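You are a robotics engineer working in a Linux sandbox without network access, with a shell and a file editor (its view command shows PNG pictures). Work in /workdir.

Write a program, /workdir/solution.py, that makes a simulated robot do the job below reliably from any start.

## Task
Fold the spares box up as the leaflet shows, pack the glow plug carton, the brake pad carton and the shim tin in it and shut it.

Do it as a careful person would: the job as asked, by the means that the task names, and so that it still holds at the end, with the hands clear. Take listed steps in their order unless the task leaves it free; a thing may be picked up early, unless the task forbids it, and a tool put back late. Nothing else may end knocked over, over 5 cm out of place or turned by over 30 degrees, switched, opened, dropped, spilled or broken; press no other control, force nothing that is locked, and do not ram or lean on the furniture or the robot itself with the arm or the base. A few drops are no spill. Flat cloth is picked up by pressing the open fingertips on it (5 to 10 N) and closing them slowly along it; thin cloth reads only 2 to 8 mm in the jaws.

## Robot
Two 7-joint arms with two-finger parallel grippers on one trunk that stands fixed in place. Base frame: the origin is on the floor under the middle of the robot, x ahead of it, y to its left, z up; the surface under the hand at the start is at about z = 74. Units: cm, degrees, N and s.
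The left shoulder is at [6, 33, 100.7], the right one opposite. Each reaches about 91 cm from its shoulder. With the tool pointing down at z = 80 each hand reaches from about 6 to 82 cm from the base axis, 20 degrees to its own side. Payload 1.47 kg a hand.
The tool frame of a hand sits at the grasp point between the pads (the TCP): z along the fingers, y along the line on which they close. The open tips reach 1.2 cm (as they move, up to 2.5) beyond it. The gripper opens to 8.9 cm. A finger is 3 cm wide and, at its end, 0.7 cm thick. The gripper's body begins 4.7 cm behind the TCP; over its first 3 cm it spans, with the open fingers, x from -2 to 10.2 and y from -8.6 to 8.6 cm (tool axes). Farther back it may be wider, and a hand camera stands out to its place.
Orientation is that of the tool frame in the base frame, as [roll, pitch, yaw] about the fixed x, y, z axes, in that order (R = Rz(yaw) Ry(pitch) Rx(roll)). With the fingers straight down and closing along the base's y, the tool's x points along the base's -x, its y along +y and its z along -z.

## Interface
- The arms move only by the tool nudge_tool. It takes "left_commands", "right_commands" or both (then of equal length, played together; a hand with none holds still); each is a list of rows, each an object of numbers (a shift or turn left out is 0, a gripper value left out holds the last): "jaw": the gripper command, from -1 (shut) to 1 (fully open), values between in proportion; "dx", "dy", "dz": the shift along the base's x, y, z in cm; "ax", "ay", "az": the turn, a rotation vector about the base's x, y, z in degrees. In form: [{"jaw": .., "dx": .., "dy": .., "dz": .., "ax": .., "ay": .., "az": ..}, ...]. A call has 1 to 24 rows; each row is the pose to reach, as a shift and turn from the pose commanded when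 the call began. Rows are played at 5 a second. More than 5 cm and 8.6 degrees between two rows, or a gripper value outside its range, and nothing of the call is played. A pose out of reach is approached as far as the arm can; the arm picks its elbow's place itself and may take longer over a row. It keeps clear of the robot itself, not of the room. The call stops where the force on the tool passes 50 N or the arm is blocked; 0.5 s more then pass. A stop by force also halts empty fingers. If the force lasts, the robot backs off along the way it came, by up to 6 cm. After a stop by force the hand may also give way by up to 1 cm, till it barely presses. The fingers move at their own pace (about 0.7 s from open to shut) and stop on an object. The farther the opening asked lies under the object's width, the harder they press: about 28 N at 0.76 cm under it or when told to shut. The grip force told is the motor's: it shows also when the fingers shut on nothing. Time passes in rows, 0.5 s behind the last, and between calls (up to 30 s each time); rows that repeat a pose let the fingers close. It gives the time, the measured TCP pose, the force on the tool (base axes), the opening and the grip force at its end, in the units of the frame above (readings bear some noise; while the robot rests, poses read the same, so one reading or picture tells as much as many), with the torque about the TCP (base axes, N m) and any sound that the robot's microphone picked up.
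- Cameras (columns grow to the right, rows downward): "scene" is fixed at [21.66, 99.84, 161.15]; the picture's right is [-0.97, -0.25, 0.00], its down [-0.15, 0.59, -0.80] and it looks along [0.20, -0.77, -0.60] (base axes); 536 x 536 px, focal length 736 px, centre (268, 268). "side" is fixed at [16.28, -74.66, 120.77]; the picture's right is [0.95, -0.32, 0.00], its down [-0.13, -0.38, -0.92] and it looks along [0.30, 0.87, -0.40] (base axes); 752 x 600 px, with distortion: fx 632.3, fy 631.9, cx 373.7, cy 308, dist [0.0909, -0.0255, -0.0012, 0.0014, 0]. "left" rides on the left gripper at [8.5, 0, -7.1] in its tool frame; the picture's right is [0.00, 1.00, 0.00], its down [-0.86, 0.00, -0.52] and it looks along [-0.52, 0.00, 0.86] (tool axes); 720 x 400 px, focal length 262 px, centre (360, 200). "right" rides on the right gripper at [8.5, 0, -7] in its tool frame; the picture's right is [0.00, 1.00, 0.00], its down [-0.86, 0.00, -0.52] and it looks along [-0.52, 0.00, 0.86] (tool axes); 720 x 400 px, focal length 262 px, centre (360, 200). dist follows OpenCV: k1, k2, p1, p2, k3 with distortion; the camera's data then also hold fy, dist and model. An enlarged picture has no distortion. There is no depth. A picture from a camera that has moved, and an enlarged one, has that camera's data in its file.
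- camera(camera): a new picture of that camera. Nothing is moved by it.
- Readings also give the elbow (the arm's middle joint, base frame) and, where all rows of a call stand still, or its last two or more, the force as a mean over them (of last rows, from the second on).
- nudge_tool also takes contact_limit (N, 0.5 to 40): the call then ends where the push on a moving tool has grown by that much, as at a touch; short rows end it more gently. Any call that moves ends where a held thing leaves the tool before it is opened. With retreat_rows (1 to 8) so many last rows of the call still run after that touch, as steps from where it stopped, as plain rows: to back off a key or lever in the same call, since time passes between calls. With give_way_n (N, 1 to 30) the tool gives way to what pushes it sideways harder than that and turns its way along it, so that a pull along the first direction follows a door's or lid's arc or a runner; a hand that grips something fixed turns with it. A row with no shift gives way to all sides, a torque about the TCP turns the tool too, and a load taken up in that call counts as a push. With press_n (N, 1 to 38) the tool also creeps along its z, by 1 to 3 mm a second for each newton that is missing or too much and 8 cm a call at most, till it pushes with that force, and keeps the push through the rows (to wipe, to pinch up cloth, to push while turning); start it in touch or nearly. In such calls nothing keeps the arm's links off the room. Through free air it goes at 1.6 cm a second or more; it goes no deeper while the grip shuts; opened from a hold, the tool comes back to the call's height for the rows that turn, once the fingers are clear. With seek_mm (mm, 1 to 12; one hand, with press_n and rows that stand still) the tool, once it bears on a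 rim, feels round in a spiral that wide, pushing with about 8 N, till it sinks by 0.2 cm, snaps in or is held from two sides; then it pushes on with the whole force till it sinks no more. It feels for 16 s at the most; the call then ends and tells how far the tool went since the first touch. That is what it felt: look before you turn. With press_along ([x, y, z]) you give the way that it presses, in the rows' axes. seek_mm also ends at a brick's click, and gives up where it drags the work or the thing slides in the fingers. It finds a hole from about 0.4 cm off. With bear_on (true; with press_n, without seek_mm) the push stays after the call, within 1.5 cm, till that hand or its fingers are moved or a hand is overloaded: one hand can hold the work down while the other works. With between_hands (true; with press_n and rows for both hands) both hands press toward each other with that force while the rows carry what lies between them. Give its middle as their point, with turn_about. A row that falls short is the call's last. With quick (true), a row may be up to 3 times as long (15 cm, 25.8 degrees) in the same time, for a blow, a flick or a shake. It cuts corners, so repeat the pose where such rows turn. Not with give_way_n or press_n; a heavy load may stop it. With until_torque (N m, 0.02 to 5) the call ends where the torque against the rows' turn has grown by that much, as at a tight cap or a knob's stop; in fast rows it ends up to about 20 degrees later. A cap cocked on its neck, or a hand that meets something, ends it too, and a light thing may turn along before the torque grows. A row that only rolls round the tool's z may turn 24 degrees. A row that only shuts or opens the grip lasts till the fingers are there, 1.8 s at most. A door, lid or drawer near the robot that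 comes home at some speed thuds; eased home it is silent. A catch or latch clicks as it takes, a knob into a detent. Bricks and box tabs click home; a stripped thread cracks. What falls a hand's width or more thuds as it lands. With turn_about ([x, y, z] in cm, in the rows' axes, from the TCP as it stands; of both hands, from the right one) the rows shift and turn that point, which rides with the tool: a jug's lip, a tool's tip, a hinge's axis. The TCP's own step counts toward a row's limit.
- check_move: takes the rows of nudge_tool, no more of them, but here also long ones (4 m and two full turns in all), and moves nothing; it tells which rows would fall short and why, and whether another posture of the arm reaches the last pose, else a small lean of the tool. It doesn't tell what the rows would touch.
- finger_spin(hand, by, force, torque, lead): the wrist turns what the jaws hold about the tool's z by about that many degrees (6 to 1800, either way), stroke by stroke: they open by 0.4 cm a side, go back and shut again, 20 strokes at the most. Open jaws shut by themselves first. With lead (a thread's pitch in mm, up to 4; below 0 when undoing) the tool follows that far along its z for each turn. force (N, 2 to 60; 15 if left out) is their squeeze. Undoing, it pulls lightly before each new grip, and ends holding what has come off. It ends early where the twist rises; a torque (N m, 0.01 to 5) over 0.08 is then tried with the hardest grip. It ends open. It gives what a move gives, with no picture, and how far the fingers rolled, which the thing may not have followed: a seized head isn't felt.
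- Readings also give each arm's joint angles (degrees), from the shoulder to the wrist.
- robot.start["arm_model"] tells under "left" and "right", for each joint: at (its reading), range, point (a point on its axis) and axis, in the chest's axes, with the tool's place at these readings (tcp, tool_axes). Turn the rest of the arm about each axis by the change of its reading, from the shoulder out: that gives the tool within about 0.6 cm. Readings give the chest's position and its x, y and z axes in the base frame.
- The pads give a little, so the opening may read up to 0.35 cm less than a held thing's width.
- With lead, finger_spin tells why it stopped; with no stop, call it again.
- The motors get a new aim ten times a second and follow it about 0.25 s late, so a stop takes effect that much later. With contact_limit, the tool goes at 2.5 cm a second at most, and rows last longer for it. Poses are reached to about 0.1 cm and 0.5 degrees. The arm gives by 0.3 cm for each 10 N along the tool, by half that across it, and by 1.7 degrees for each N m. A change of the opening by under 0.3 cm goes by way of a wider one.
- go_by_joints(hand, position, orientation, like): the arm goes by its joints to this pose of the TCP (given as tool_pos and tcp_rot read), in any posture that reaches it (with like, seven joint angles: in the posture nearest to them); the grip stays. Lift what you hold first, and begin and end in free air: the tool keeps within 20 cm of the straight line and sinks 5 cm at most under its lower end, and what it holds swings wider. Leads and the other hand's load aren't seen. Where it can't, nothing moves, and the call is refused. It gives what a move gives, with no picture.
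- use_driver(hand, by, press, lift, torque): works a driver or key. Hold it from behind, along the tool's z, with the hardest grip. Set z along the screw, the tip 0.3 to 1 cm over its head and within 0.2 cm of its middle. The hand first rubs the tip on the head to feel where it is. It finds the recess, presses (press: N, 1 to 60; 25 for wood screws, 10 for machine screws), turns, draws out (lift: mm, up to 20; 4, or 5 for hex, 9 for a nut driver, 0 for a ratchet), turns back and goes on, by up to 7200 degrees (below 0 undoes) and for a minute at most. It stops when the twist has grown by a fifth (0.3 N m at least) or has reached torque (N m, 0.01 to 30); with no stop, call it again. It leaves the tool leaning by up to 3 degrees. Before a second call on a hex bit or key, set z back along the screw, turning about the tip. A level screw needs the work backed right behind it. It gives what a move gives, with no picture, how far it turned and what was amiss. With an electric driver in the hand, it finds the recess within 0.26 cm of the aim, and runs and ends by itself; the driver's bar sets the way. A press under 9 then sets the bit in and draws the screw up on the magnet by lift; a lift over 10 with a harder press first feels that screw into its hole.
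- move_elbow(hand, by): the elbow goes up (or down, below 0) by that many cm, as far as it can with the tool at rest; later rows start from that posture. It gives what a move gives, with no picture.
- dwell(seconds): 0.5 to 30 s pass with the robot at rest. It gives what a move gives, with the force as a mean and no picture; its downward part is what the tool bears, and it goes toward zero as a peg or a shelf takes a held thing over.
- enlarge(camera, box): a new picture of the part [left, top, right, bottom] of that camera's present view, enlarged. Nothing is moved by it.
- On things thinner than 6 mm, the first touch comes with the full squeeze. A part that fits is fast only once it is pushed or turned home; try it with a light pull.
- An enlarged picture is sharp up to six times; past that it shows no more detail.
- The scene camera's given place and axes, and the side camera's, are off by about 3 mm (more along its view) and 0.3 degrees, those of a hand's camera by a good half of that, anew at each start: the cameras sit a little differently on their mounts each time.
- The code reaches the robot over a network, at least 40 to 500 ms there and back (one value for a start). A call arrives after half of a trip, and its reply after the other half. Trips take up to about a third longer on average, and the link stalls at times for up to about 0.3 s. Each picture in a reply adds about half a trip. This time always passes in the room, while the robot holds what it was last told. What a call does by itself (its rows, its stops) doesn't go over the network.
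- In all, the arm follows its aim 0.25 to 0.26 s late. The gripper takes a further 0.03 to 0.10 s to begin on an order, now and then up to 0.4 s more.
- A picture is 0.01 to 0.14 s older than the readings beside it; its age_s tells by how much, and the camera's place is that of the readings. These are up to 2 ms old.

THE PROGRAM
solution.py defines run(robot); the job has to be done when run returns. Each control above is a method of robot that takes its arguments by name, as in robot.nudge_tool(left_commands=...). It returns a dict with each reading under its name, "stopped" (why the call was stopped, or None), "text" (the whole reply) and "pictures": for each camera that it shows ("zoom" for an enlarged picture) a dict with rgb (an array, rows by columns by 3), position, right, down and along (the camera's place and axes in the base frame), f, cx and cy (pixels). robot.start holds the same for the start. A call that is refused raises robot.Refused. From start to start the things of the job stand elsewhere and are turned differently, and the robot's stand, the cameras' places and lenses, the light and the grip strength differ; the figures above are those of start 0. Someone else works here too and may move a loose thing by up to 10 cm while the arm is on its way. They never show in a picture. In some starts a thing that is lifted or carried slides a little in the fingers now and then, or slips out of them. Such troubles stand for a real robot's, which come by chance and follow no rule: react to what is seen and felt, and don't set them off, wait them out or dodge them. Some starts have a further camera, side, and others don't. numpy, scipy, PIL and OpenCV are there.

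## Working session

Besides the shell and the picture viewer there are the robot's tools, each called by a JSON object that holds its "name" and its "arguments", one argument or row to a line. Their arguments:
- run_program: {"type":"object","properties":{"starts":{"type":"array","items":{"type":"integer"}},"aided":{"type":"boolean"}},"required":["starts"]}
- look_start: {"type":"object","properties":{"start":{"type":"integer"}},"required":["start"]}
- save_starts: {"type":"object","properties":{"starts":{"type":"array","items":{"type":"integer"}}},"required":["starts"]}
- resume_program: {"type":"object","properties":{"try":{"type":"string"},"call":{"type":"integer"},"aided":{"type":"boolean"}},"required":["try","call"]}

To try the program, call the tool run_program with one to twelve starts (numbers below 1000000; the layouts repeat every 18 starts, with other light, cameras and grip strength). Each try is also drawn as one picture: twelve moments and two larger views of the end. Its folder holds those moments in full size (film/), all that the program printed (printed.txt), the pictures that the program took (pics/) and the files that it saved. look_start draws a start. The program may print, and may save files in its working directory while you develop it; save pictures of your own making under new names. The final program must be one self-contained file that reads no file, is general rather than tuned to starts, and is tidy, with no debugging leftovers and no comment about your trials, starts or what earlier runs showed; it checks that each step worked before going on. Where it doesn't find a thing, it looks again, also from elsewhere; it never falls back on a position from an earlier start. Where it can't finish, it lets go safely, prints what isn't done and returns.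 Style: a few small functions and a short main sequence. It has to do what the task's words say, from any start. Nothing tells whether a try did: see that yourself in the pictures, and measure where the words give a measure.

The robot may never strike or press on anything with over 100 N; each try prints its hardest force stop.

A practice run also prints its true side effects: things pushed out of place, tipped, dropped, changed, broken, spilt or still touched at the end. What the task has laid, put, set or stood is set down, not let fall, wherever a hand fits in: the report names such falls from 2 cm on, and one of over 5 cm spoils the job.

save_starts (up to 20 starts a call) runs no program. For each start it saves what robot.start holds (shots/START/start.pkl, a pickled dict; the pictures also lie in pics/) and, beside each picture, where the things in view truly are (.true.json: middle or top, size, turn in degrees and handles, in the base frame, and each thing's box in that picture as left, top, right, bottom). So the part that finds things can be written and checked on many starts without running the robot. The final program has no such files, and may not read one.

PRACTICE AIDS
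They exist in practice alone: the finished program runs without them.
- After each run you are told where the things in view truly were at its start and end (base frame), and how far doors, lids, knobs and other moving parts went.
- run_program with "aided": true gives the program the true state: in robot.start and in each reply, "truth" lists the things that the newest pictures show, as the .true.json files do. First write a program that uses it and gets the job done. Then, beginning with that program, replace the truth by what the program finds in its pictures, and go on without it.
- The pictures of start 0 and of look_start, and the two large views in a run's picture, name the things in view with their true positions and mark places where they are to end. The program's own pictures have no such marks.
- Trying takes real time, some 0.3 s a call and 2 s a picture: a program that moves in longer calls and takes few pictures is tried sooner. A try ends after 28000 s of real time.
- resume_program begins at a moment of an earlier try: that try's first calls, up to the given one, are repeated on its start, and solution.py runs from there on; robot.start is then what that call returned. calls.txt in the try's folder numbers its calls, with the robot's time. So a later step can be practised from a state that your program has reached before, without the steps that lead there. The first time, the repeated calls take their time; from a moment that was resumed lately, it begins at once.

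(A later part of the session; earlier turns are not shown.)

```bash
cd /workdir && cat src/3_arms.py src/4_box.py
```

```text
# ---------------------------------------------------------------- the arms
# A pose is [x, y, z of the TCP, yaw, lean about x, lean about y, jaw opening].

DOWN = np.diag([-1.0, 1.0, -1.0])
OPEN = 8.9


def tip_length(gap):
    """How far the fingertips reach beyond the TCP at this opening."""
    return np.interp(gap, [0, 2.2, 4.44, 6.7, 8.9], [2.44, 2.48, 2.36, 1.95, 1.24])


def orientation(pose):
    return spin([pose[4], pose[5], 0]) @ spin(UP * pose[3]) @ DOWN


def make_pose(tcp, R, yaw_near, gap):
    axis = np.cross(UP, -R[:, 2])
    lean = unit(axis) * np.degrees(np.arctan2(np.linalg.norm(axis), -R[2, 2]))
    turn = spin(-lean) @ R @ DOWN
    return np.array([*tcp, nearest(np.degrees(np.arctan2(turn[1, 0], turn[0, 0])), yaw_near), *lean[:2], gap])


def shifted(pose, by=(0, 0, 0), gap=None):
    return np.array([*(pose[:3] + by), *pose[3:6], pose[6] if gap is None else gap])


def stretch(h, pose):
    """How far the wrist is from the shoulder; the arm ends at about 72."""
    return np.linalg.norm(pose[:3] - 24.7 * orientation(pose)[:, 2] - [6, 33 * SIDE[h], 100.7])


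def in_reach(h, pose):
    """The pose, drawn toward the shoulder as far as the arm needs."""
    return shifted(pose, unit(np.array([6 - pose[0], 33 * SIDE[h] - pose[1], 0])) * 1.1 * max(stretch(h, pose) - 68, 0))


def balls(pose):
    """Balls (x, y, z, radius) that fill the hand in this pose."""
    half, tip = pose[6] / 2, tip_length(pose[6])
    paired = [(x, half + 0.6, tip - up, 0.7) for x in (-0.9, 0.9) for up in (0.7, 2.2, 3.7)]
    paired += [(0, 3.6 + 0.75 * half, -4, 1.7), (0, 2.7, -6.8, 2.6), (0, 2.2, -11, 3)]
    single = [(-4.2, 0, -10, 2.3), (8.6, 0, -8, 2.2), (5.5, 0, -11.5, 1), (0, 0, -18, 4.3), (0, 0, -25, 5)]
    hand = np.r_[paired, np.multiply(paired, (1, -1, 1, 1)), single]
    return np.c_[pose[:3] + hand[:, :3] @ orientation(pose).T, hand[:, 3]]


def room_between(a, b):
    """The least distance between two sets of balls."""
    return (cdist(a[:, :3], b[:, :3]) - a[:, 3:] - b[:, 3]).min()


class Arms:
    """Plays poses on the two arms and keeps what they last were told and what they read."""

    def __init__(self, robot):
        self.robot, self.reading, self.clicks = robot, robot.start, 0
        self.pose, self.unsure = {}, set()
        for h in HANDS:
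            wrist = robot.start["arm_model"][h]
            middle = make_pose(*self.measured(h), 0, 0)[3] - wrist["at"][6] * np.sign(wrist["axis"][6][2])
            yaw = nearest(middle, 150 * SIDE[h]) + wrist["at"][6] * np.sign(wrist["axis"][6][2])
            self.pose[h] = make_pose(*self.measured(h), yaw, min(self.width(h), OPEN))

    def call(self, name, **arguments):
        self.reading = getattr(self.robot, name)(**arguments)
        self.clicks += sum(line.count("click") for line in self.reading["text"].splitlines() if "heard" in line)

    def measured(self, h):
        turn = Rotation.from_euler("xyz", self.reading[h + "_tcp_rot"], degrees=True)
        return np.array(self.reading[h + "_tool_pos"], float), turn.as_matrix()

    def force(self, h):
        return np.array(self.reading.get(h + "_mean force", self.reading[h + "_wrist_force"]), float)

    def width(self, h):
        return max(self.reading[h + "_gripper_width"], 0)

    def tip_height(self, h):
        tcp, R = self.measured(h)
        return tcp[2] + R[2, 2] * tip_length(self.width(h)) - TABLE

    def sync(self, h):
        self.pose[h] = make_pose(*self.measured(h), self.pose[h][3], self.pose[h][6])

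    def spheres(self, h):
        """Balls that cover this hand and its forearm with room to spare."""
        tcp, R = self.measured(h)
        forearm = np.linspace(tcp - 25 * R[:, 2], self.reading[h + "_elbow"], 6)
        return np.r_[balls(make_pose(tcp, R, 0, self.width(h))) + (0, 0, 0, 1), np.c_[forearm, np.full(6, 7.5)]]

    def rows(self, ways, step):
        """Poses from the present ones through the ways, close enough together to be played."""
        rows = [np.array([self.pose[h] for h in ways])]
        for goal in np.array(list(ways.values())).swapaxes(0, 1):
            d = goal - rows[-1]
            need = np.maximum(np.linalg.norm(d[:, :3], axis=1) / step, (abs(d[:, 3]) + np.hypot(d[:, 4], d[:, 5])) / 8)
            rows += list(np.linspace(rows[-1], goal, max(1, int(np.ceil(need.max() - 1e-6))) + 1)[1:])
        return rows[1:]

    def commands(self, h, poses):
        start, rows = self.pose[h], []
        for before, pose in zip([start, *poses], poses):
            turn = Rotation.from_matrix(orientation(pose) @ orientation(start).T).as_rotvec(degrees=True)
            rows.append(dict(zip(("dx", "dy", "dz", "ax", "ay", "az"), map(float, [*(pose[:3] - start[:3]), *turn]))))
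            if abs(pose[6] - before[6]) > 1e-6:
                rows[-1]["jaw"] = float(np.clip(2 * pose[6] / OPEN - 1, -1, 1))
        return rows

    def play(self, ways, step=4.0, carrying=False, **options):
        """Take each hand through its poses. True if a touch or the loss of a carried thing ended that early."""
        rows = self.rows(ways, step)
        while rows:
            part = np.array(rows[:21])
            self.call("nudge_tool", **{h + "_commands": self.commands(h, part[:, k]) for k, h in enumerate(ways)}, **options)
            stopped = self.reading["stopped"] or ""
            row = re.search(r"row (\d+)", stopped)
            done = min(int(row.group(1)), len(part)) if row else len(part)
            short = "short by" in self.reading["text"]
            for h, pose in zip(ways, part[done - 1]):
                self.pose[h] = pose.copy()
                if stopped or short or "press_n" in options:
                    self.sync(h)
                    self.unsure.add(h)
            miss = max(np.linalg.norm(self.pose[h][:3] - pose[:3]) for h, pose in zip(ways, part[-1]))
            if "left the tool" in stopped and not carrying:
                rows = self.rows(dict(zip(ways, np.array(rows[done - 1:]).swapaxes(0, 1))), max(step, 1))
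            elif stopped and ("contact_limit" in options or "left the tool" in stopped):
                return True
            elif stopped or short and miss > 1.5:
                raise Failed(stopped or "a place is out of reach")
            else:
                rows = self.rows(dict(zip(ways, np.array(rows[21:]).swapaxes(0, 1))), step * 1.1) if rows[21:] else []
        for h in self.unsure & set(ways):
            if not options and np.linalg.norm(self.force(h)) < 2.5:
                self.sync(h)
                self.unsure.remove(h)
        return False

    def move(self, h, *poses, **options):
        return self.play({h: poses}, **options)

    def nudge(self, h, by, **options):
        return self.move(h, *[shifted(self.pose[h], by)] * 2, **options)

    def jaw(self, h, gap):
        self.move(h, shifted(self.pose[h], gap=gap))
        return self.width(h)

    def press(self, h, force, pose=None, rows=4, **options):
        self.move(h, *[self.pose[h] if pose is None else pose] * rows, press_n=force, press_along=[0, 0, -1], **options)

    def lift_off(self, h, by=3.5):
        """Go straight up out of a touch. Only in free air does the reading show what the arm is told."""
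        self.unsure.add(h)
        self.move(h, shifted(self.pose[h], UP * by))

    def travel(self, goals, over=10):
        """Take hands to their goals `over` cm above the table, each as far round by its own side as keeps them apart."""
        def route(aside):
            def via(h, pose, by):
                return shifted(pose, (by / 2 * (pose[0] < 35), SIDE[h] * by, max(0, TABLE + over - pose[2])))

            steps = sorted({0, aside})
            return {h: [*[via(h, self.pose[h], by) for by in steps], *[via(h, goal, by) for by in steps[::-1]], goal]
                    for h, goal in goals.items()}

        def room(aside):
            places = [{**self.pose, **dict(zip(goals, row))} for row in self.rows(route(aside), 2)]
            return min(1.5, *[room_between(*map(balls, poses.values())) for poses in places]) - 0.06 * aside

        self.unsure.update(goals)
        self.play(route(max((0, 4, 8, 12, 16), key=room)))

    def rest(self):
        """Go by the joints to a place high over the table, in the posture that leaves the shoulder most play."""
        for h in sorted(HANDS, key=lambda h: SIDE[h] * self.pose[h][1]):
            with contextlib.suppress(Failed):
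                if self.pose[h][2] < TABLE + 20:
                    self.lift_off(h, TABLE + 22 - self.pose[h][2])
            with contextlib.suppress(self.robot.Refused):
                self.call("go_by_joints", hand=h, position=[55, 25 * SIDE[h], TABLE + 28], orientation=[180, 0, -90 * SIDE[h]],
                          like=[-65, 35, 94, 102, -35, 82, -55])
                self.pose[h] = make_pose(*self.measured(h), 90 * SIDE[h], self.pose[h][6])

    def let_go(self):
        """Set down what is carried, loosen both grips and draw the fingers back out of the work."""
        for h in sorted(HANDS, key=lambda h: self.force(h)[2]):
            with contextlib.suppress(Failed):
                self.sync(h)
                if self.pose[h][6] < 0.1 < 2.5 < self.width(h):
                    self.nudge(h, UP * (TABLE + 2.3 - self.pose[h][2]), contact_limit=4, step=0.5)
                if self.width(h) > self.pose[h][6] + 0.15:
                    self.jaw(h, min(self.width(h) + 1.2, OPEN))
                if self.force(h)[2] > 5:
                    self.lift_off(h, 2)
                self.unsure.add(h)
                self.nudge(h, -orientation(self.pose[h])[:, 2] * np.clip(TABLE + 20 - self.pose[h][2], 1, 8), step=1.5)

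    def wait(self, seconds):
        self.call("dwell", seconds=seconds)


# ---------------------------------------------------------------- where the box is

class Box:
    """The box's place and fold angles as last seen, and hand poses given in its frame."""

    def __init__(self, arms):
        self.arms, self.views, self.spares = arms, [], {}
        self.holder = self.folded_at = None
        self.state = {**dict.fromkeys(PANELS, 0.0), "x": 45.0, "y": 5.0, "z": TABLE, "turn": 0.0}
        self.fix = {camera: np.zeros(6) for camera in (*HANDS, "scene")}
        self.grey = {camera: np.zeros(2, np.float32) for camera in self.fix}

    def way(self, uvw):
        return spin(UP * self.state["turn"]) @ uvw

    def point(self, uvw):
        return self.way(uvw) + [self.state[k] for k in "xyz"]

    def local(self, point):
        return (point - self.point((0, 0, 0))) @ spin(UP * self.state["turn"])

    def at(self, tip, yaw, lean=(0, 0), gap=0.0, off=(0, 0, 0)):
        """The pose with the point `off` from the fingertips' middle at `tip`, the hand leaning toward (u, v)."""
        tilt = self.way((-lean[1], lean[0], 0))
        tcp = self.point(tip) + spin(tilt) @ (UP * tip_length(gap) - self.way(off))
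        return np.array([*tcp, yaw + self.state["turn"], *tilt[:2], gap])

    def aimed(self, tip, rise, camera, gap, yaw_near):
        """The pose with the fingertips' middle at `tip`, the hand along `rise`, its camera toward `camera`."""
        z = -unit(self.way(rise))
        y = unit(np.cross(z, self.way(camera)))
        return make_pose(self.point(tip) - z * tip_length(gap), np.c_[np.cross(y, z), y, z], yaw_near + self.state["turn"], gap)

    def lookout(self, h, u, v, w, yaw=90):
        """The pose in which the hand's camera looks straight down from (u, v to the hand's side, w)."""
        toward = np.array([-cos(yaw), -SIDE[h] * sin(yaw), 0])
        return in_reach(h, self.at((u, SIDE[h] * v, w) - 3 * toward - 11.5 * UP, SIDE[h] * yaw, -31 * toward[:2], OPEN))

    def view(self, camera, picture=None):
        picture = picture or self.arms.robot.camera(camera=camera)["pictures"][camera]
        spheres = [ball for h in HANDS if h != camera for ball in self.arms.spheres(h)]
        return View(picture, self.fix[camera], self.grey[camera], spheres)

    def look(self, cameras=HANDS, *folds):
        """Take pictures and follow the box in them. Each of `folds` is a list of fold angles to choose from.

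        Gives how far the box has moved; if it is not near its last place, it is searched for.
        """
        self.views = views = [self.view(camera) for camera in cameras]
        free = {"x": 1.5, "y": 1.5, "turn": 4, **{name: 8 for choices in folds for name in choices[0]}}
        for reach in (0, 12.5, 25):
            state = search_place(views, self.state, reach, 36) if reach else self.state
            for choices in folds:
                state = search_folds(views, state, choices)
            state = fit(views, state, free)
            if agreement(views, state) > 0.55:
                moved = np.hypot(state["x"] - self.state["x"], state["y"] - self.state["y"])
                moved += abs(state["turn"] - self.state["turn"]) / 5
                self.state = state
                return moved
        raise Failed("the box is not where it was")

    def front_hand(self):
        """The hand whose shoulder is farther from the box's front, which leaves it more room there."""
        return "right" if self.point((-20, 0, 0))[1] > 0 else "left"

    def survey(self, *folds):
        """Look down on the box with both hands, again from its new place if it has moved."""
        height, cameras = 38 if self.state["back"] > 15 else 32, HANDS
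        for _ in range(4):
            self.arms.travel({h: self.lookout(h, 4, 7.5, height) for h in HANDS}, over=height - 14)
            try:
                if self.look(cameras, *folds) < 4:
                    return
            except Failed:
                height, cameras = 46, (*HANDS, "scene")
        raise Failed("the box was not found again")


def find_blank(arms, box):
    """Find the flat blank, and learn from it how the hand cameras sit on their mounts."""
    views = [box.view(camera, arms.robot.start["pictures"].get(camera)) for camera in box.fix]
    arms.rest()
    for _ in range(3):
        rough = search_place(views, {**box.state, "x": 45.0, "y": 5.0, "turn": 0.0}, 30, 75)
        for view in views:
            view.learn_grey(rough)
        box.state = fit(views, rough, {"x": 3, "y": 3, "turn": 5}, (2, 1.2, 0.6))
        if agreement(views, box.state) < 0.6:
            box.state.update(x=45.0, y=0.0, turn=0.0)
        views = []
        for poses in ({h: box.lookout(h, 4, 7.5, 32) for h in HANDS},
                      {h: in_reach(h, box.at((8, SIDE[h] * 13, 15), SIDE[h] * 180, (-8, SIDE[h] * 10), OPEN)) for h in HANDS}):
            arms.travel(poses, over=18)
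            views += [box.view(h) for h in HANDS]
        for view in views[::-1]:
            view.learn_grey(box.state)
        state = fit(views, box.state, {"x": 2, "y": 2, "turn": 4, "z": 0.05}, (1.5, 0.8, 0.4, 0.3), [box.fix[h] for h in HANDS])
        if min(agreement([view], state) for view in views) > 0.8:
            box.state, box.views = state, views
            track_spares(box)
            return
        for h in HANDS:
            box.fix[h][:] = 0
        views = views[2:] + [box.view("scene")]
    raise Failed("the blank was not found")
```

```bash
cd /workdir && cat src/5_tray.py
```

```text
# ---------------------------------------------------------------- folding the tray

STANDS = 80
SIDE_FOLDS = {h: every({h + " side": range(0, 100, 10), h + " front ear": (0, 90), h + " back ear": (0, 90)}) for h in HANDS}
FRONT_FOLDS = [dict(zip(("front", "top", "inner", "left front ear", "right front ear"), angles)) for angles in
               ((0, 0, 0), (0, 2, 25), (25, 5, 25, 90, 90), (50, 5, 25, 90, 90), (52, 48, 28, 90, 90), (52, 40, 64, 90, 90),
                (70, 60, 70, 90, 90), (90, 90, 90, 90, 90))]
FINGER = np.array([(1.55, 0), (1.55, -0.65), (0.8, -1.3), (-0.8, -1.3), (-1.55, -0.65), (-1.55, 0)])


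def clear_spot(box, h, shift=0):
    """The place along a side wall at which the finger has most room beside the blank, and that room."""
    rooms = {u: min(room_at(box.point((u, SIDE[h] * 13.5, 0)) + shift, box.spares), 2.2) for u in (2, 0.5, 3.5, -1, -2.5)}
    return max(rooms.items(), key=lambda item: item[1])


def roomier_shift(box):
    """How to shift the blank over free table, so that its front is off the robot and its sides are clear of the spares."""
    card = card_points(box.state)
    beyond = np.array([box.point((30.5, v, 0)) for v in range(-10, 11, 4)])

    def in_the_way(shift):
        return max((pick(view.card, view.project(beyond + shift)[None]) > 0.5).sum() for view in box.views[:2])

    def cost(shift):
        wrist = box.point((-22, 0, 0)) + shift
        near = max(17.5 - wrist[0], 0) + max(22 - np.hypot(wrist[0] - 6, 33 - abs(wrist[1])), 0)
        tight = sum(2.2 - clear_spot(box, h, shift)[1] for h in HANDS)
        pushed = room_at(np.concatenate([card + k * shift for k in (0.3, 0.6, 1)]), box.spares) < min(room_at(card, box.spares), 1)
        blocked = in_the_way(shift) > in_the_way(0) or abs(box.state["y"] + shift[1]) > max(abs(box.state["y"]), 12)
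        return near + 3 * tight + 9 * (pushed or blocked) + 0.4 * np.linalg.norm(shift) + 1.0 * shift.any()

    return min((np.array([dx, dy, 0.0]) for dx in np.arange(0, 10, 1.5) for dy in np.arange(-12, 13, 1.5)), key=cost)


def make_room(arms, box):
    """Slide the blank along with a fingertip, as long as it lies too near the robot or a spare."""
    for _ in range(3):
        shift, h = roomier_shift(box), OTHER[box.front_hand()]
        if not shift.any():
            return
        arms.travel({h: box.at((4.5, 0, 2.5), SIDE[h] * 90), OTHER[h]: park(box, OTHER[h])}, over=14)
        arms.move(h, box.at((4.5, 0, 0), SIDE[h] * 90), contact_limit=4, step=0.4)
        arms.press(h, 8)
        arms.move(h, shifted(arms.pose[h], shift), step=0.8, press_n=8, press_along=[0, 0, -1])
        arms.lift_off(h)
        box.state.update(x=box.state["x"] + shift[0], y=box.state["y"] + shift[1])
        box.survey()
        track_spares(box)


def look_over_side(arms, box, h, *folds):
    arms.travel({h: box.lookout(h, 0, 6.5, 27)}, over=12)
    box.look(HANDS, *folds)


def release(arms, box):
    if box.holder:
        arms.lift_off(box.holder)
    box.holder = None


def hold_down(arms, box, h, u=None):
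    """Pin the base to the table with this hand, at `u` or else across from the clear spot on the other side; gives that."""
    s, worker = SIDE[h], OTHER[h]
    release(arms, box)

    def holder(w):
        return box.at((spot - 1 if u is None else u, s * 2.6, w), s * 90, (0, s * 33))

    for _ in range(3):
        spot = clear_spot(box, worker)[0]
        arms.travel({h: holder(7), worker: box.lookout(worker, 0, 6.5, 27)}, over=11)
        moved = box.look()
        track_spares(box)
        if moved < 0.8:
            break
    spot = clear_spot(box, worker)[0]
    arms.move(h, holder(2.3))
    arms.move(h, holder(0.3), contact_limit=4, step=0.4)
    arms.press(h, 19, bear_on=True)
    for _ in range(2):
        arms.press(h, 32, shifted(arms.pose[h], arms.force(h) * [0.04, 0.055, 0]), bear_on=True)
    if arms.force(h)[2] < 20 or box.look() > 1.2:
        raise Failed("the base is not held down")
    box.holder = h
    return spot


def lift_edge(arms, box, h, crease, out, length, yaw, angle, push, first):
    """Push on the cut edge of a flat panel and lift it by friction. True if the edge came along."""
    out, way = np.array(out, float), box.way(out)

    def beside(w):
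        return box.at(crease + out * (length + 0.55) + UP * w, yaw, off=-0.65 * out)

    arms.travel({h: beside(2.5)})
    arms.move(h, beside(0.7))
    on_table = arms.move(h, beside(-0.4), contact_limit=4, step=0.2)
    arms.unsure.discard(h)
    arms.nudge(h, UP * -0.12)
    arms.move(h, shifted(arms.pose[h], -way * (0.55 + first / 30)), step=0.15)
    if not on_table:
        arms.nudge(h, UP * (0.08 - arms.tip_height(h)), step=0.15)
    for _ in range(4):
        missing = first - arms.force(h) @ way
        if missing > 1.5:
            arms.nudge(h, -way * min(0.6, missing / 16), step=0.15)
    lag = arms.measured(h)[0] - arms.pose[h][:3]
    give = lag @ way
    start = shifted(arms.pose[h], way * give + UP * lag[2])

    def arc(a, load=1):
        sunk = load * give * np.interp(a, [0, 20], [1, push / first])
        return shifted(start, way * ((length - sunk) * cos(a) - length) + UP * (length - load * push * 0.028) * sin(a))

    arms.move(h, *[arc(a) for a in (0, 1, 2, 4, *np.linspace(6, angle, 15))])
    came = np.linalg.norm(arms.force(h)) > 0.35 * push
    free = shifted(arc(angle, 0), 0.3 * UP)
    arms.move(h, shifted(free, way * 0.6), shifted(free, way * (length * (1 - cos(angle)) + 1.2)), step=1)
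    return came


def overfold_side(arms, box, h, u, angle):
    """Go under a side wall's raised edge and fold it far over, so that it springs back to upright."""
    s = SIDE[h]

    def at(x, w, lean=15):
        return box.at((u, s * (7.65 + x), w), s * 180, (0, s * lean), off=(0, -0.65 * s, 0))

    def arc(a):
        return at(3.5 * cos(a) + 0.15 * sin(a), 0.15 + 3.5 * sin(a) - 0.15 * cos(a), np.interp(a, [20, 60], [10, 15]))

    arms.move(h, at(5.2, 3.5, 10), at(5.2, 0.4, 10), at(4, 0.4, 10), *[arc(a) for a in np.linspace(20, angle, 12)], arc(angle))
    for _ in range(2):
        if np.linalg.norm(arms.force(h)) < 25:
            arms.nudge(h, arc(angle)[:3] - arms.measured(h)[0])
    arms.wait(12)
    arms.move(h, *[at(3.5 * cos(a) + 0.4, 3.5 * sin(a) + 0.4) for a in np.arange(angle - 10, 80, -15)], at(2.2, 3.8), at(2.5, 7))


def raise_side(arms, box, h, u):
    s, side, angle = SIDE[h], h + " side", 150
    for _ in range(5):
        if box.state[side] > 12 or lift_edge(arms, box, h, (u, s * 7.65, 0), (0, s, 0), 4.35, s * 180, 48, 17, 17):
            arms.travel({h: box.at((u, s * 13.5, 3.5), s * 180)}, over=0 if box.state[side] <= 12 else 10)
            overfold_side(arms, box, h, u, angle)
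            angle += 2
        look_over_side(arms, box, h, every({side: range(0, 100, 10), h + " front ear": (-8, -30), h + " back ear": (-8, -30)}))
        if box.state[side] > STANDS + 2:
            return
    raise Failed(f"the {side} does not stand")


def pinch_ear(arms, box, h, end, angle):
    """Sweep an ear round with one pad and pinch it against its side wall, so that it springs back to square."""
    s = SIDE[h]
    finger = FINGER * [1, s]

    def at(a, gap=None, w=1.4, clear=0):
        along, behind = np.array([end * cos(a), -s * sin(a)]), np.array([end * sin(a), s * cos(a)])
        weight = np.exp(-4 * finger @ behind)
        touch = weight @ finger / weight.sum()
        pad = (6.8 * end, 7.65 * s) + along * (3.6 - touch @ along) + behind * (0.15 + clear - (finger @ behind).min())
        gap = 7.85 - s * pad[1] if gap is None else gap
        return box.at((pad[0], pad[1] + s * gap / 2, w), s * 180, gap=gap)

    arms.travel({h: at(-10, 0, 7, 1.2)}, over=9)
    sweep = [at(a, np.interp(a, [15, 75], [0, 5.5]), np.interp(a, [80, 115], [1, 1.4])) for a in np.linspace(-5, 115, 13)]
    arms.move(h, at(-10, 0, 1, 1.2), *sweep)
    arms.move(h, at(120, 4.6), at(125, 3.9), *[at(a) for a in np.linspace(130, angle, 4)])
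    arms.wait(1)
    arms.move(h, at(130, 4), at(110, 5.5), at(95, 5.5), at(80, 5.5), at(75, 5.5, 7))


def fold_ears(arms, box, h):
    ears = {h + " back ear": 1, h + " front ear": -1}
    for angle in (163, 166, 168, None):
        out = [ear for ear in ears if box.state[ear] < 65]
        if not out:
            return
        if not angle or box.state[h + " side"] < STANDS:
            break
        for ear in out:
            pinch_ear(arms, box, h, ears[ear], angle)
        look_over_side(arms, box, h, *[every({ear: (-10, 10, 30, 50, 90)}) for ear in ears], every({h + " side": range(60, 100, 10)}))
    raise Failed(f"the {h} ears do not stay in")


def stand_front(arms, box, h):
    """Go under the raised inner wall with the finger's narrow side and push the front wall upright."""
    def at(u, w, lean):
        return box.at((u, 0, w), SIDE[h] * 180, (-lean, 0), off=(1.55, 0, 0))

    arms.travel({h: at(-17.3, 4.5, 6)}, over=7)
    arms.move(h, at(-17.3, 0.45, 6))
    arms.move(h, at(-15, 0.45, 6), at(-13.3, 0.55, 8), at(-12.4, 0.6, 8), at(-11.6, 1.2, 10), at(-10.7, 1.9, 12),
              at(-9.3, 2.7, 12), at(-8, 3.2, 10), at(-6.9, 3.4, 8), step=0.4)
    arms.wait(5)
    arms.move(h, at(-9, 3.6, 10), at(-13, 5, 15))


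def roll_front(arms, box, h):
    """Roll the inner wall over the ears and down into the tray."""
    def at(u, w):
        return box.at((u, 0, w), SIDE[h] * 90, (-15, 0), off=(0.65, 0, 0))

    arms.travel({h: at(-14, 5)}, over=0 if box.state["front"] < 25 else 12)
    arms.move(h, at(-10.5, 5.2), at(-7.5, 6.1), at(-6, 6.4), at(-4.6, 6.1), at(-3.3, 5), at(-3.1, 3.8), at(-3.3, 2.7), step=0.4)
    arms.wait(5)
    arms.move(h, at(-3.5, 5), at(-5, 7), at(-8, 8.5))


def pinch_front(arms, box, h):
    """Gather the front and inner walls between the jaws and close them. True if they have come together.

    The inner pad goes past the inner wall's cut edge and pushes low down; if the tabs wedge on the base, it eases up.
    """
    def at(u, w, lean, gap):
        return box.at((u, SIDE[h] * 4, w), SIDE[h] * 90, (-lean, 0), gap, (-gap / 2, 0, 0))

    arms.travel({h: at(-11.5, 2.6, 22, 6)}, over=10)
    arms.move(h, at(-9.5, 2.9, 22, 6), at(-8.3, 3.5, 24, 6), at(-7.1, 3.9, 26, 6), at(-7.1, 3.9, 27, 4), at(-7.15, 3.4, 14, 3.6),
              at(-7.2, 2.5, 0, 3.4), step=0.4)
    arms.move(h, *[at(-7.2, 0.75, 0, gap) for gap in (3.4, 3.4, 3, 2.6, 2.2, 1.8, 1.4)], *[at(-7, 0.75, 0, 0.5)] * 4, step=0.4)
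    if arms.width(h) > 1.2:
        arms.move(h, *[at(-7, 1.1, 0, 0.2)] * 5)
    return 0.8 < arms.width(h) < 1.2


def press_front(arms, box, h):
    """Press on the walls' top with the other hand, and work the jaws till the tabs find their slots and click home."""
    s, presser = SIDE[h], OTHER[h]

    def on_top(w):
        return box.at((-6.75, -s * 4.6, w), -s * 90, (0, -s * 42))

    arms.move(h, box.at((-6.8, s * 4, 1.3), s * 90, (0, s * 20), 1.05), step=0.5)
    arms.jaw(h, 0.7)
    release(arms, box)
    arms.travel({presser: on_top(8)}, over=9)
    arms.move(presser, on_top(5), contact_limit=4, step=0.3)
    for force in (30, 15, 35):
        arms.press(presser, force, rows=10, bear_on=True)
        for gap in (0.2, 0.8, 0.4, 0.95):
            if not arms.clicks:
                arms.jaw(h, gap)
        if arms.clicks:
            arms.jaw(h, 1.5)
            arms.press(presser, 30, rows=8)
            break
    arms.lift_off(presser)
    arms.travel({presser: box.lookout(presser, 4, 14, 32)}, over=12)


def lock_front(arms, box, h):
    """Do what the front wall still needs, till it is seen to stand and its tabs have been heard to click home."""
    for _ in range(9):
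        if not box.holder:
            hold_down(arms, box, OTHER[h], 3.4)
        if box.state["front"] < 25 and box.state["inner"] < 10:
            lift_edge(arms, box, h, (-11.8, 0, 0), (-1, 0, 0), 4.47, SIDE[h] * 90, 70, 19, 10)
        else:
            if box.state["front"] < 25:
                stand_front(arms, box, h)
            if box.state["top"] < 35:
                roll_front(arms, box, h)
            if pinch_front(arms, box, h):
                press_front(arms, box, h)
            arms.jaw(h, 3.2 if arms.clicks else 7.5)
            arms.lift_off(h, 8)
        arms.travel({h: box.lookout(h, -8, 6.5, 27)}, over=12)
        box.look(HANDS, FRONT_FOLDS)
        if box.state["front"] > 82 and arms.clicks:
            box.state.update({name: 90 for name in PANELS if name not in LID_PANELS})
            box.folded_at = dict(box.state)
            return
    raise Failed("the front wall is not locked")


def fold_tray(arms, box):
    """Side walls up, ears in, front wall up, over and locked. One hand always pins the base."""
    if box.folded_at:
        return
    make_room(arms, box)
    front = box.front_hand()
    for h in (front, OTHER[front]):
        if box.state[h + " side"] < STANDS:
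            raise_side(arms, box, h, hold_down(arms, box, OTHER[h]))
    if min(box.state[f"{OTHER[front]} {end} ear"] for end in ("front", "back")) < 65:
        if box.holder != front:
            hold_down(arms, box, front, 1)
        fold_ears(arms, box, OTHER[front])
    hold_down(arms, box, OTHER[front], 3.4)
    fold_ears(arms, box, front)
    lock_front(arms, box, front)
    release(arms, box)
```

```bash
cd /workdir && cat src/6_lid.py src/2_vision.py; cat tmp/evalplan.py
```

```text
# ---------------------------------------------------------------- the back wall and the lid

LID_FOLDS = every({"back": range(0, 91, 15), "lid": range(0, 91, 10)})
TAB_FOLDS = [every({tab: range(0, 91, 15)}) for tab in ("left wing", "right wing", "flap")]
HANDY = {"x": (40.5, 42.5), "y": (-6, 8), "turn": (-3, 3)}


def lid_axes(back, lid):
    """The middle of the lid's crease, the way along the lid, and the way out of its inner face."""
    e = back + lid
    return np.array([7.15 + 4.3 * cos(back), 0, 0.15 + 4.3 * sin(back)]), np.array([cos(e), 0, sin(e)]), np.array([-sin(e), 0, cos(e)])


def pinch_front_wall(arms, h, pose):
    if arms.move(h, pose, contact_limit=8, step=0.5) or not 0.7 < arms.jaw(h, 0) < 1.3:
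        raise Failed("the front wall is not in the jaws")


def raise_back(arms, box):
    """Lift the tray by its front wall, put a finger under the lid, set the tray down and fold the back wall up."""
    h = min(HANDS, key=lambda k: abs(stretch(k, box.at((16, SIDE[k] * 9, 4), 0, (0, SIDE[k] * 50))) - 48))
    s, grip = SIDE[h], OTHER[h]
    if box.state["back"] > 30:
        return

    def pinch(w, gap):
        return box.at((-6.8, -s * 3.3, w), -s * 90, (0, -s * 31), gap)

    def under(v, w=3.6):
        return box.at((16, s * v, w), s * 90, (0, s * 50))

    def behind(back, lid, along, v, yaw, lean):
        crease, a, n = lid_axes(back, lid)
        return box.at(crease + a * along - n * 1.45 + (0, s * v, 0), s * yaw, (lean[0], s * lean[1]))

    for _ in range(3):
        arms.travel({grip: pinch(8, 3), h: under(18, 8)}, over=11)
        if box.look() < 0.8:
            break
    pinch_front_wall(arms, grip, pinch(2, 3))
    if arms.move(grip, pinch(8.5, 0), step=1.5, carrying=True):
        raise Failed("the tray slipped from the jaws")
    arms.move(h, under(16), under(9.3), step=2)
    arms.move(grip, pinch(2, 0), contact_limit=10, step=0.5)
    way = [behind(35, 0, 6, 9.3, 90, (0, 50)), behind(60, 0, 6, 9.3, 90, (0, 50)), behind(86, 0, 6.5, 9.3, 135, (5, 48)),
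           behind(90, 20, 7.5, 7, 180, (10, 45)), behind(90, 42, 8, 5.5, 180, (15, 42))]
    arms.move(h, *way, step=0.8)
    arms.wait(6)
    arms.move(h, *way[3:1:-1], behind(45, 12, 6, 9.3, 90, (0, 50)), behind(35, 12, 6, 16, 90, (0, 50)), step=1.5)
    arms.move(h, box.at((6, s * 24, 16), s * 90, (0, s * 31)))
    arms.jaw(grip, 3)
    arms.move(grip, pinch(8, 3))
    box.state.update(back=44, lid=25)
    box.survey(LID_FOLDS)
    if box.state["back"] < 30:
        raise Failed("the back wall is not up")


def on_the_way(box, there, steps):
    """The box's states from its place to this one."""
    return [{**box.state, **{k: box.state[k] + share * (there[k] - box.state[k]) for k in there}} for share in np.linspace(0, 1, steps)]


def slide_box(arms, box, there):
    """Take the box by its front wall and slide it to this place."""
    h = box.front_hand()
    arms.travel({h: box.at((-6.8, 0, 7), SIDE[h] * 90, gap=3), OTHER[h]: park(box, OTHER[h])}, over=22)
    pinch_front_wall(arms, h, box.at((-6.8, 0, 2.5), SIDE[h] * 90, gap=3))
    way = []
    for box.state in on_the_way(box, there, 7):
        way.append(box.at((-6.8, 0, 2.5), SIDE[h] * 90))
    arms.move(h, *way, step=1)
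    arms.jaw(h, 3)
    arms.lift_off(h, 5)
    box.survey(LID_FOLDS)


def bring_round(arms, box):
    """Slide the box to where both hands can work on the lid."""
    for _ in range(2):
        there = {k: np.clip(box.state[k], *limits) for k, limits in HANDY.items()}
        if np.hypot(there["x"] - box.state["x"], there["y"] - box.state["y"]) > 1.5 or abs(there["turn"] - box.state["turn"]) > 4:
            slide_box(arms, box, there)


def crease_wings(arms, box):
    """Pinch both wings and bend each in. They spring half way back, and will later press on the side walls."""
    crease, a, n = lid_axes(box.state["back"], box.state["lid"])

    def at(h, angle, gap, off=0):
        side = np.array([0, SIDE[h], 0])
        out = side * cos(angle) + n * sin(angle)
        rise = a * cos(35) + out * sin(35)
        return box.aimed(crease + side * 7.2 + a * 8 + out * 2.2 + rise * off, rise, -out, gap, SIDE[h] * (90 + angle))

    arms.travel({h: at(h, box.state[h + " wing"], 5, 7) for h in HANDS}, over=22)
    arms.play({h: [at(h, box.state[h + " wing"], 5), at(h, box.state[h + " wing"], 5)] for h in HANDS}, step=2)
    arms.play({h: [at(h, box.state[h + " wing"], 0)] for h in HANDS})
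    if all(0.12 < arms.width(h) < 0.7 for h in HANDS):
        for h in HANDS:
            arms.move(h, *[at(h, t, 0) for t in (*np.linspace(box.state[h + " wing"], 100, 14), 100, 100, *np.linspace(100, 55, 7))])
            box.state[h + " wing"] = 55
    for off in (0, 7):
        arms.play({h: [at(h, box.state[h + " wing"], 2, off)] for h in HANDS})


def lower_lid(arms, box):
    """Take the lid's edges in the open jaws from both sides, squeeze the wings and lead them in between the side walls."""
    def both(*stages, **options):
        def at(h, back, lid, v, along, tilt=35, off=0):
            crease, a, n = lid_axes(back, lid)
            side, camera, top = np.array([0, SIDE[h], 0]), np.array([cos(tilt), 0, -sin(tilt)]), np.array([sin(tilt), 0, cos(tilt)])
            upper = crease + a * along - n * (0.15 + 1.55 * abs(camera @ n) + off) + side * (v - 2.12)
            return box.aimed(upper - 1.06 * (top - side), top + side, camera, 3, SIDE[h] * 180)

        arms.play({h: [at(h, *stage) for stage in stages] for h in HANDS}, **options)

    rest = box.state["back"], box.state["lid"]
    tilt = np.clip(90 - sum(rest), 10, 30)
    arms.travel({h: box.at((12, SIDE[h] * 17, 14), SIDE[h] * 180, (0, SIDE[h] * 40), 3) for h in HANDS}, over=18)
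    both((*rest, 15, 11, tilt, 2), (*rest, 8.6, 11, tilt, 2))
    both(*[stage for stage in ((62, 28, 8.6, 10.5, 25), (78, 32, 8.6, 9.7)) if sum(stage[:2]) > sum(rest)], (86, 36, 8.5, 9), step=0.7)
    box.state = fit([box.view(h) for h in HANDS], {**box.state, "back": 87, "lid": 32},
                    {"x": 1, "y": 1, "turn": 2, "back": 2, "lid": 3}, (1.5, 0.8, 0.3))
    both((86, 36, 8.5, 9), (86, 36, 6.8, 9), (91, 45, 6.8, 9), (91, 55, 6.8, 9), *[(91, 64, 6.8, 9)] * 2, (91, 64, 8, 9), step=0.5)
    both((91, 64, 11, 9, 35, 4), step=1)
    box.state.update({"back": 90, "lid": 61, "left wing": 88, "right wing": 88})


def flap_point(slope, flap, r):
    """The point of the flap's outer face `r` from its crease, with the lid `slope` degrees ajar."""
    b = flap - slope
    return np.array([7.15 - 13.35 * cos(slope) - r * cos(b) - 0.15 * sin(b), 0, 4.45 + 13.35 * sin(slope) - r * sin(b) + 0.15 * cos(b)])


@contextlib.contextmanager
def backed(arms, box, h, pose):
    """Bring one hand to this pose, and push the box half a centimetre toward it with the other, which stays behind it meanwhile."""
    backer = OTHER[h]

    def behind(u, w):
        return box.at((u, SIDE[backer] * 0.6, w), SIDE[backer] * 90, (0, SIDE[backer] * 20))

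    arms.travel({backer: behind(10.5, 9), h: pose}, over=19)
    arms.move(backer, behind(10, 2.2), step=1.5)
    arms.move(backer, behind(8.1, 2.2), step=0.3)
    box.state.update(zip("xy", box.point((-0.5, 0, 0))))
    yield
    arms.move(backer, behind(10, 2.2), behind(10, 9))


def crease_flap(arms, box, h, slope):
    """Push on the flap's cut edge and turn it down."""
    def on_edge(sunk, flap, lean, push):
        return box.at(flap_point(slope - sunk, flap, 3.55) + (push, 0, 0), SIDE[h] * 90, (lean, 0), off=(0.65, 0, 0.9))

    with backed(arms, box, h, on_edge(0, 0, 15, -3)):
        arms.move(h, on_edge(0, 0, 15, -1), on_edge(0, 0, 15, 1), contact_limit=3, step=0.25)
        push = np.clip((arms.pose[h] - on_edge(0, 0, 15, 0))[:3] @ box.way((1, 0, 0)) + 0.4, 0.4, 1)
        arms.move(h, *[on_edge(*stage, push) for stage in ((0, 0, 15), (1, 12, 15), (2, 25, 15), (2, 45, 10), (2, 70, 0), (2, 90, -5))],
                  step=0.3)
        arms.move(h, shifted(arms.pose[h], box.way((-3, 0, 0.5))), shifted(arms.pose[h], box.way((-6, 0, 3))), step=1)


def tuck_flap(arms, box, h, slope):
    """Hold the flap bent with one pad, lead it in behind the front wall, and push the lid after it with the other pad."""
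    def round_corner(slope, flap, r, gap, off=0):
        return box.at(flap_point(slope, flap, r), SIDE[h] * 90, (-40, 0), gap, (-gap / 2, 0, -off))

    def on_lid(slope, lean):
        return box.at((7.15 - 11.1 * cos(slope), 0, 4.58 + 11.1 * sin(slope)), SIDE[h] * 90, (-lean, 0), 2.7, (1.35, 0, 0))

    high = max(slope - 1, 23)
    with backed(arms, box, h, round_corner(slope, 40, 2.3, 4.7, 3)):
        arms.move(h, *[round_corner(*stage, 2.3, 4.7) for stage in ((slope, 40), (slope, 60), (high, 85), (high, 112))], step=0.5)
        arms.move(h, *[round_corner(high - 1, 112, 2.3, gap) for gap in (4, 3.3, 2.7, 2.7)], step=0.5)
        arms.move(h, round_corner(21, 120, 2.2, 2.7), round_corner(17, 120, 2.1, 2.7), round_corner(11.5, 118, 2.1, 2.7),
                  on_lid(11, 38), on_lid(8.5, 28), on_lid(5.5, 18), on_lid(3.5, 11), contact_limit=14, step=0.3)
        arms.lift_off(h, 5)


def press_lid(arms, box, h):
    """Press the lid flush, with a fingertip that also covers the front wall. Gives the height at which it stopped."""
    s = SIDE[h]
    arms.travel({h: box.at((-5.8, 0, 7), s * 180), OTHER[h]: box.lookout(OTHER[h], 4, 14, 30)}, over=11)
    arms.move(h, box.at((-5.8, 0, 3.8), s * 180), contact_limit=14, step=0.3)
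    if arms.tip_height(h) > 4.3:
        arms.press(h, 30, rows=8)
    height = arms.tip_height(h)
    arms.lift_off(h)
    return height


def shut(arms, box):
    """Do what the lid, its wings and its flap still need, till it is seen to stay shut."""
    pressed = False
    for _ in range(10):
        slope, wing = 180 - box.state["back"] - box.state["lid"], min(box.state[h + " wing"] for h in HANDS)
        if slope > 45 and wing < 35:
            crease_wings(arms, box)
        elif slope > 45:
            lower_lid(arms, box)
        elif wing < 70 or slope < 12 and box.state["flap"] < 35:
            raise Failed("a wing or the flap is outside")
        elif slope > 12:
            (crease_flap if box.state["flap"] < 25 else tuck_flap)(arms, box, box.front_hand(), slope)
        elif not pressed:
            pressed = press_lid(arms, box, box.front_hand()) < 5
        else:
            return
        box.survey(LID_FOLDS, *TAB_FOLDS)
    raise Failed("the lid does not stay shut")

# ---------------------------------------------------------------- seeing

class View:
    """One picture with its camera.

    `fix` (shift, turn) corrects how the camera sits on its mount, `grey` is the hue that it gives the card,
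    and `spheres` cover what of the robot may hide the table.
    """

    def __init__(self, picture, fix, grey, spheres=()):
        self.rgb = cv2.GaussianBlur(picture["rgb"].astype(np.float32), (0, 0), 0.7)
        self.eye = np.array(picture["position"], float)
        self.axes = np.array([picture[k] for k in ("right", "down", "along")], float)
        self.f, self.centre = picture["f"], np.array([picture["cx"], picture["cy"]]) - 0.5
        self.fix, self.grey = fix, grey
        self.hue = np.log((self.rgb[..., ::2] + 6) / (self.rgb[..., 1:2] + 6))
        self.tint = self.hue[..., 1] - self.hue[..., 0]
        self.lit = np.clip((self.rgb.max(2) / np.percentile(self.rgb.max(2), 85) - 0.33) / 0.05, -1, 1)
        fingers = (self.lit < 0) & (np.arange(len(self.lit))[:, None] > 0.55 * len(self.lit))
        hidden = cv2.dilate(cv2.morphologyEx(fingers.astype(np.uint8), cv2.MORPH_OPEN, np.ones((9, 9))), np.ones((9, 9)))
        for *middle, radius in spheres:
            shell = np.array(middle) + radius * unit(np.array(list(itertools.product((-1.0, -0.4, 0.4, 1.0), repeat=3))))
            shell = shell[(shell - self.eye) @ self.axes[2] > 1]
            if len(shell) > 2:
                cv2.fillConvexPoly(hidden, cv2.convexHull(self.project(shell).astype(np.int32)), 1)
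        self.clear = 1 - hidden.astype(np.float32)
        self.tell_card()

    def tell_card(self):
        """Set `white` (zero on wood, the card's brightness on card) and `card` (-1 wood or dark, 1 card, 0 hidden)."""
        level = float(self.grey[1] - self.grey[0])
        self.white = self.rgb[..., 2] - float(np.exp(level - 0.4)) * self.rgb[..., 0]
        self.card = np.clip((self.tint - level + 0.2) / 0.1, -1, self.lit) * self.clear

    def learn_grey(self, state):
        inside = (self.shape(panel_frames(state)) > 0) & (self.clear * self.lit > 0)
        if inside.sum() > 500:
            self.grey[:] = np.median(self.hue[inside & (self.tint >= np.percentile(self.tint[inside], 25))], axis=0)
        self.tell_card()

    def project(self, points):
        p = (points - self.eye) @ (spin(self.fix[3:]) @ self.axes).T + self.fix[:3]
        return self.centre + self.f * p[..., :2] / np.maximum(p[..., 2:], 0.5)

    def on_level(self, pixels, z):
        """Where the rays through these pixels meet the level z."""
        axes = spin(self.fix[3:]) @ self.axes
        eye = self.eye - self.fix[:3] @ axes
        ray = np.c_[(pixels - self.centre) / self.f, np.ones(len(pixels))] @ axes
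        return eye + ray * (z - eye[2]) / np.minimum(ray[:, 2:], -1e-3)

    def fill(self, polygons):
        mask = np.zeros(self.tint.shape, np.uint8)
        for polygon in polygons:
            cv2.fillPoly(mask, [np.round(self.project(polygon) * 16).astype(np.int32)], 1, shift=4)
        return mask

    def shape(self, frames):
        """The pixels that the box covers."""
        faces = [(outline + 0.15 * np.sign((self.eye - R @ outline[0] - t) @ R[:, 2]) * UP) @ R.T + t
                 for (_, _, outline), R, t in zip(PANELS.values(), *frames)]
        return cv2.morphologyEx(self.fill(faces), cv2.MORPH_CLOSE, np.ones((5, 5)))

    def rim(self, frames):
        """The edge samples on the box's outline in this picture: numbers, pixels and outward normals."""
        point, out = edge_points(frames, self.eye, slice(None))
        pixel = self.project(point)
        along = unit(self.project(point + 0.1 * np.cross(out, frames[0][EDGE_PANEL][:, :, 2])) - pixel)
        normal = along[:, ::-1] * [1, -1]
        normal *= np.sign(((self.project(point + 0.1 * out) - pixel) * normal).sum(1, keepdims=True))
        gap = np.maximum(0.45 * self.f / np.linalg.norm(point - self.eye, axis=1, keepdims=True), 4)
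        shape = self.shape(frames).astype(np.float32)
        cover = pick(shape, pixel[:, None] + normal[:, None] * np.stack([gap * 0 - 3, gap * 0 + 2, gap], 1))
        which = np.flatnonzero((cover[:, 0] > 0.9) & (cover[:, 1:].max(1) < 0.1))
        return which, pixel[which], normal[which]


def pick(image, pixels):
    """Image values at a two-dimensional array of pixel places; zero outside the image."""
    if pixels.size == 0:
        return np.zeros(pixels.shape[:2], np.float32)
    return cv2.remap(image, pixels.astype(np.float32), None, cv2.INTER_LINEAR)


def find_edges(view, frames, reach):
    """Match the box's outline to card edges up to `reach` cm off it. Also gives the samples that are in sight."""
    which, pixel, normal = view.rim(frames)
    span = int(max(3, reach * view.f / np.linalg.norm(frames[1][0] - view.eye)))
    line = pixel[:, None] + normal[:, None] * np.arange(-span - 3, span + 4)[None, :, None]
    white, card, clear = (pick(image, line) for image in (view.white, view.card, view.clear))
    step = white[:, 2:-4] - white[:, 4:-2]
    good = (card[:, :-6] > 0) & (white[:, 6:] < 0.45 * white[:, :-6]) & (np.minimum(clear[:, :-6], clear[:, 6:]) > 0.9)
    best = np.argmax(step * good * (1 - 0.5 * np.abs(np.linspace(-1, 1, 2 * span + 1))), axis=1)
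    rows = np.arange(len(which))
    near = np.clip(best[:, None] + np.arange(-2, 3), 0, 2 * span)
    weight = np.maximum(step[rows[:, None], near], 1e-3) ** 2
    edge = pixel + normal * ((near * weight).sum(1) / weight.sum(1) - span)[:, None]
    found = good[rows, best]
    return which[found], edge[found], normal[found], which[clear[:, span:span + 7].min(1) > 0.9]


def fit(views, state, free, reaches=(1.2, 0.6, 0.3), fixes=()):
    """Fit the values in `free` (name: how unsure it is), and the cameras' `fixes`, to the outlines in the views."""
    start = np.array([state[k] for k in free] + [0.0] * 6 * len(fixes))
    spread = np.array([*free.values()] + [0.2] * 6 * len(fixes))
    x = np.concatenate([start[:len(free)], *fixes])

    def frames_at(x):
        for fix, value in zip(fixes, x[len(free):].reshape(-1, 6)):
            fix[:] = value
        return panel_frames({**state, **dict(zip(free, x))})

    def residuals(x):
        frames = frames_at(x)
        misses = np.concatenate([((v.project(edge_points(frames, v.eye, which)[0]) - edge) * normal).sum(1)
                                 for v, (which, edge, normal, _) in zip(views, matches)])
        return np.r_[np.sign(misses) * np.sqrt(np.log1p((misses / soft) ** 2)) * soft, (x - start) / spread]

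    for reach in reaches:
        frames, soft = frames_at(x), 4 * reach
        matches = [find_edges(view, frames, reach) for view in views]
        x = least_squares(residuals, x, x_scale=spread, max_nfev=12).x
    frames_at(x)
    return {**state, **dict(zip(free, x))}


def agreement(views, state, panels=PANELS):
    """The share of these panels' outline that lies on card edges, of what is in sight."""
    frames, wanted = panel_frames(state), np.isin(list(PANELS), list(panels))[EDGE_PANEL]
    matches = [find_edges(view, frames, 0.25) for view in views]
    return sum(wanted[m[0]].sum() for m in matches) / max(sum(wanted[m[3]].sum() for m in matches), 12)


def search_place(views, state, shift, turn):
    """The best match of the box's outline within `shift` cm and `turn` degrees, on a coarse grid."""
    frames, middle = panel_frames(state), np.array([state["x"], state["y"], 0])
    steps = np.arange(-shift, shift + 0.1, 1.25)
    shifts = np.array([(dx, dy, 0) for dx in steps for dy in steps], np.float32)
    turns = np.arange(-turn, turn + 0.1, 3.0)
    score = np.zeros((len(turns), len(shifts)))
    for view in views:
        centred = copy.copy(view)
        centred.centre = 2 * view.centre - view.project(frames[1][0])
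        point, out = edge_points(frames, view.eye, centred.rim(frames)[0][::3])
        for k, angle in enumerate(turns):
            inner, outer = (view.project((point + way * out - middle) @ spin(UP * angle).T + middle + shifts[:, None])
                            for way in (-0.9, 0.9))
            contrast = np.clip(pick(view.tint, inner) - pick(view.tint, outer), -0.3, 0.3)
            score[k] += (contrast * pick(view.clear, inner) * pick(view.clear, outer)).sum(1)
    k, i = np.unravel_index(score.argmax(), score.shape)
    return {**state, "x": state["x"] + shifts[i, 0], "y": state["y"] + shifts[i, 1], "turn": state["turn"] + turns[k]}


def every(angles):
    """All combinations of these creases' angles."""
    return [dict(zip(angles, choice)) for choice in itertools.product(*angles.values())]


def search_folds(views, state, choices):
    """Of these choices of fold angles, the one that covers most card and least wood."""
    def score(trial):
        frames = panel_frames(trial)
        return sum((view.card * view.shape(frames)).sum() * ((view.eye[2] - TABLE) / view.f) ** 2 for view in views)

    return max(({**state, **choice} for choice in choices), key=score)
import sys,glob,pickle,time,numpy as np
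sys.path.insert(0,'/workdir'); exec(open('/workdir/solution.py').read().split('# ======== dev')[0])
def slide_box(arms,box,there): print('    slide by',np.round(box.local(np.array([there['x'],there['y'],74]))[:2],1))
for f in sorted(glob.glob(sys.argv[1])):
    d=pickle.load(open(f,'rb')); box=Box(None); box.state=d['state']; box.spares=dict(d['spares']); box.folded_at=dict(box.state)
    todo=[n for n in SPARES if n in box.spares and not packed(box,box.spares[n])]
    if not todo: continue
    n=todo[0]; p=box.spares.pop(n); t=time.time(); r=plan_grasp(box,n,p,HANDS)
    if r[0]>0.5 or (r[1]=='left')!=(box.local(np.array([*p[:2],74]))[1]>0):
        print(f[5:].replace('_pack_spare.pkl',''),n[:4],np.round(box.local(np.array([*p[:2],74]))[:2],1),[round(float(x),1) if not isinstance(x,str) else x for x in r],f'{time.time()-t:.1f}s')
        if r[0]>5: slide_off(None,box,{n:p})
```

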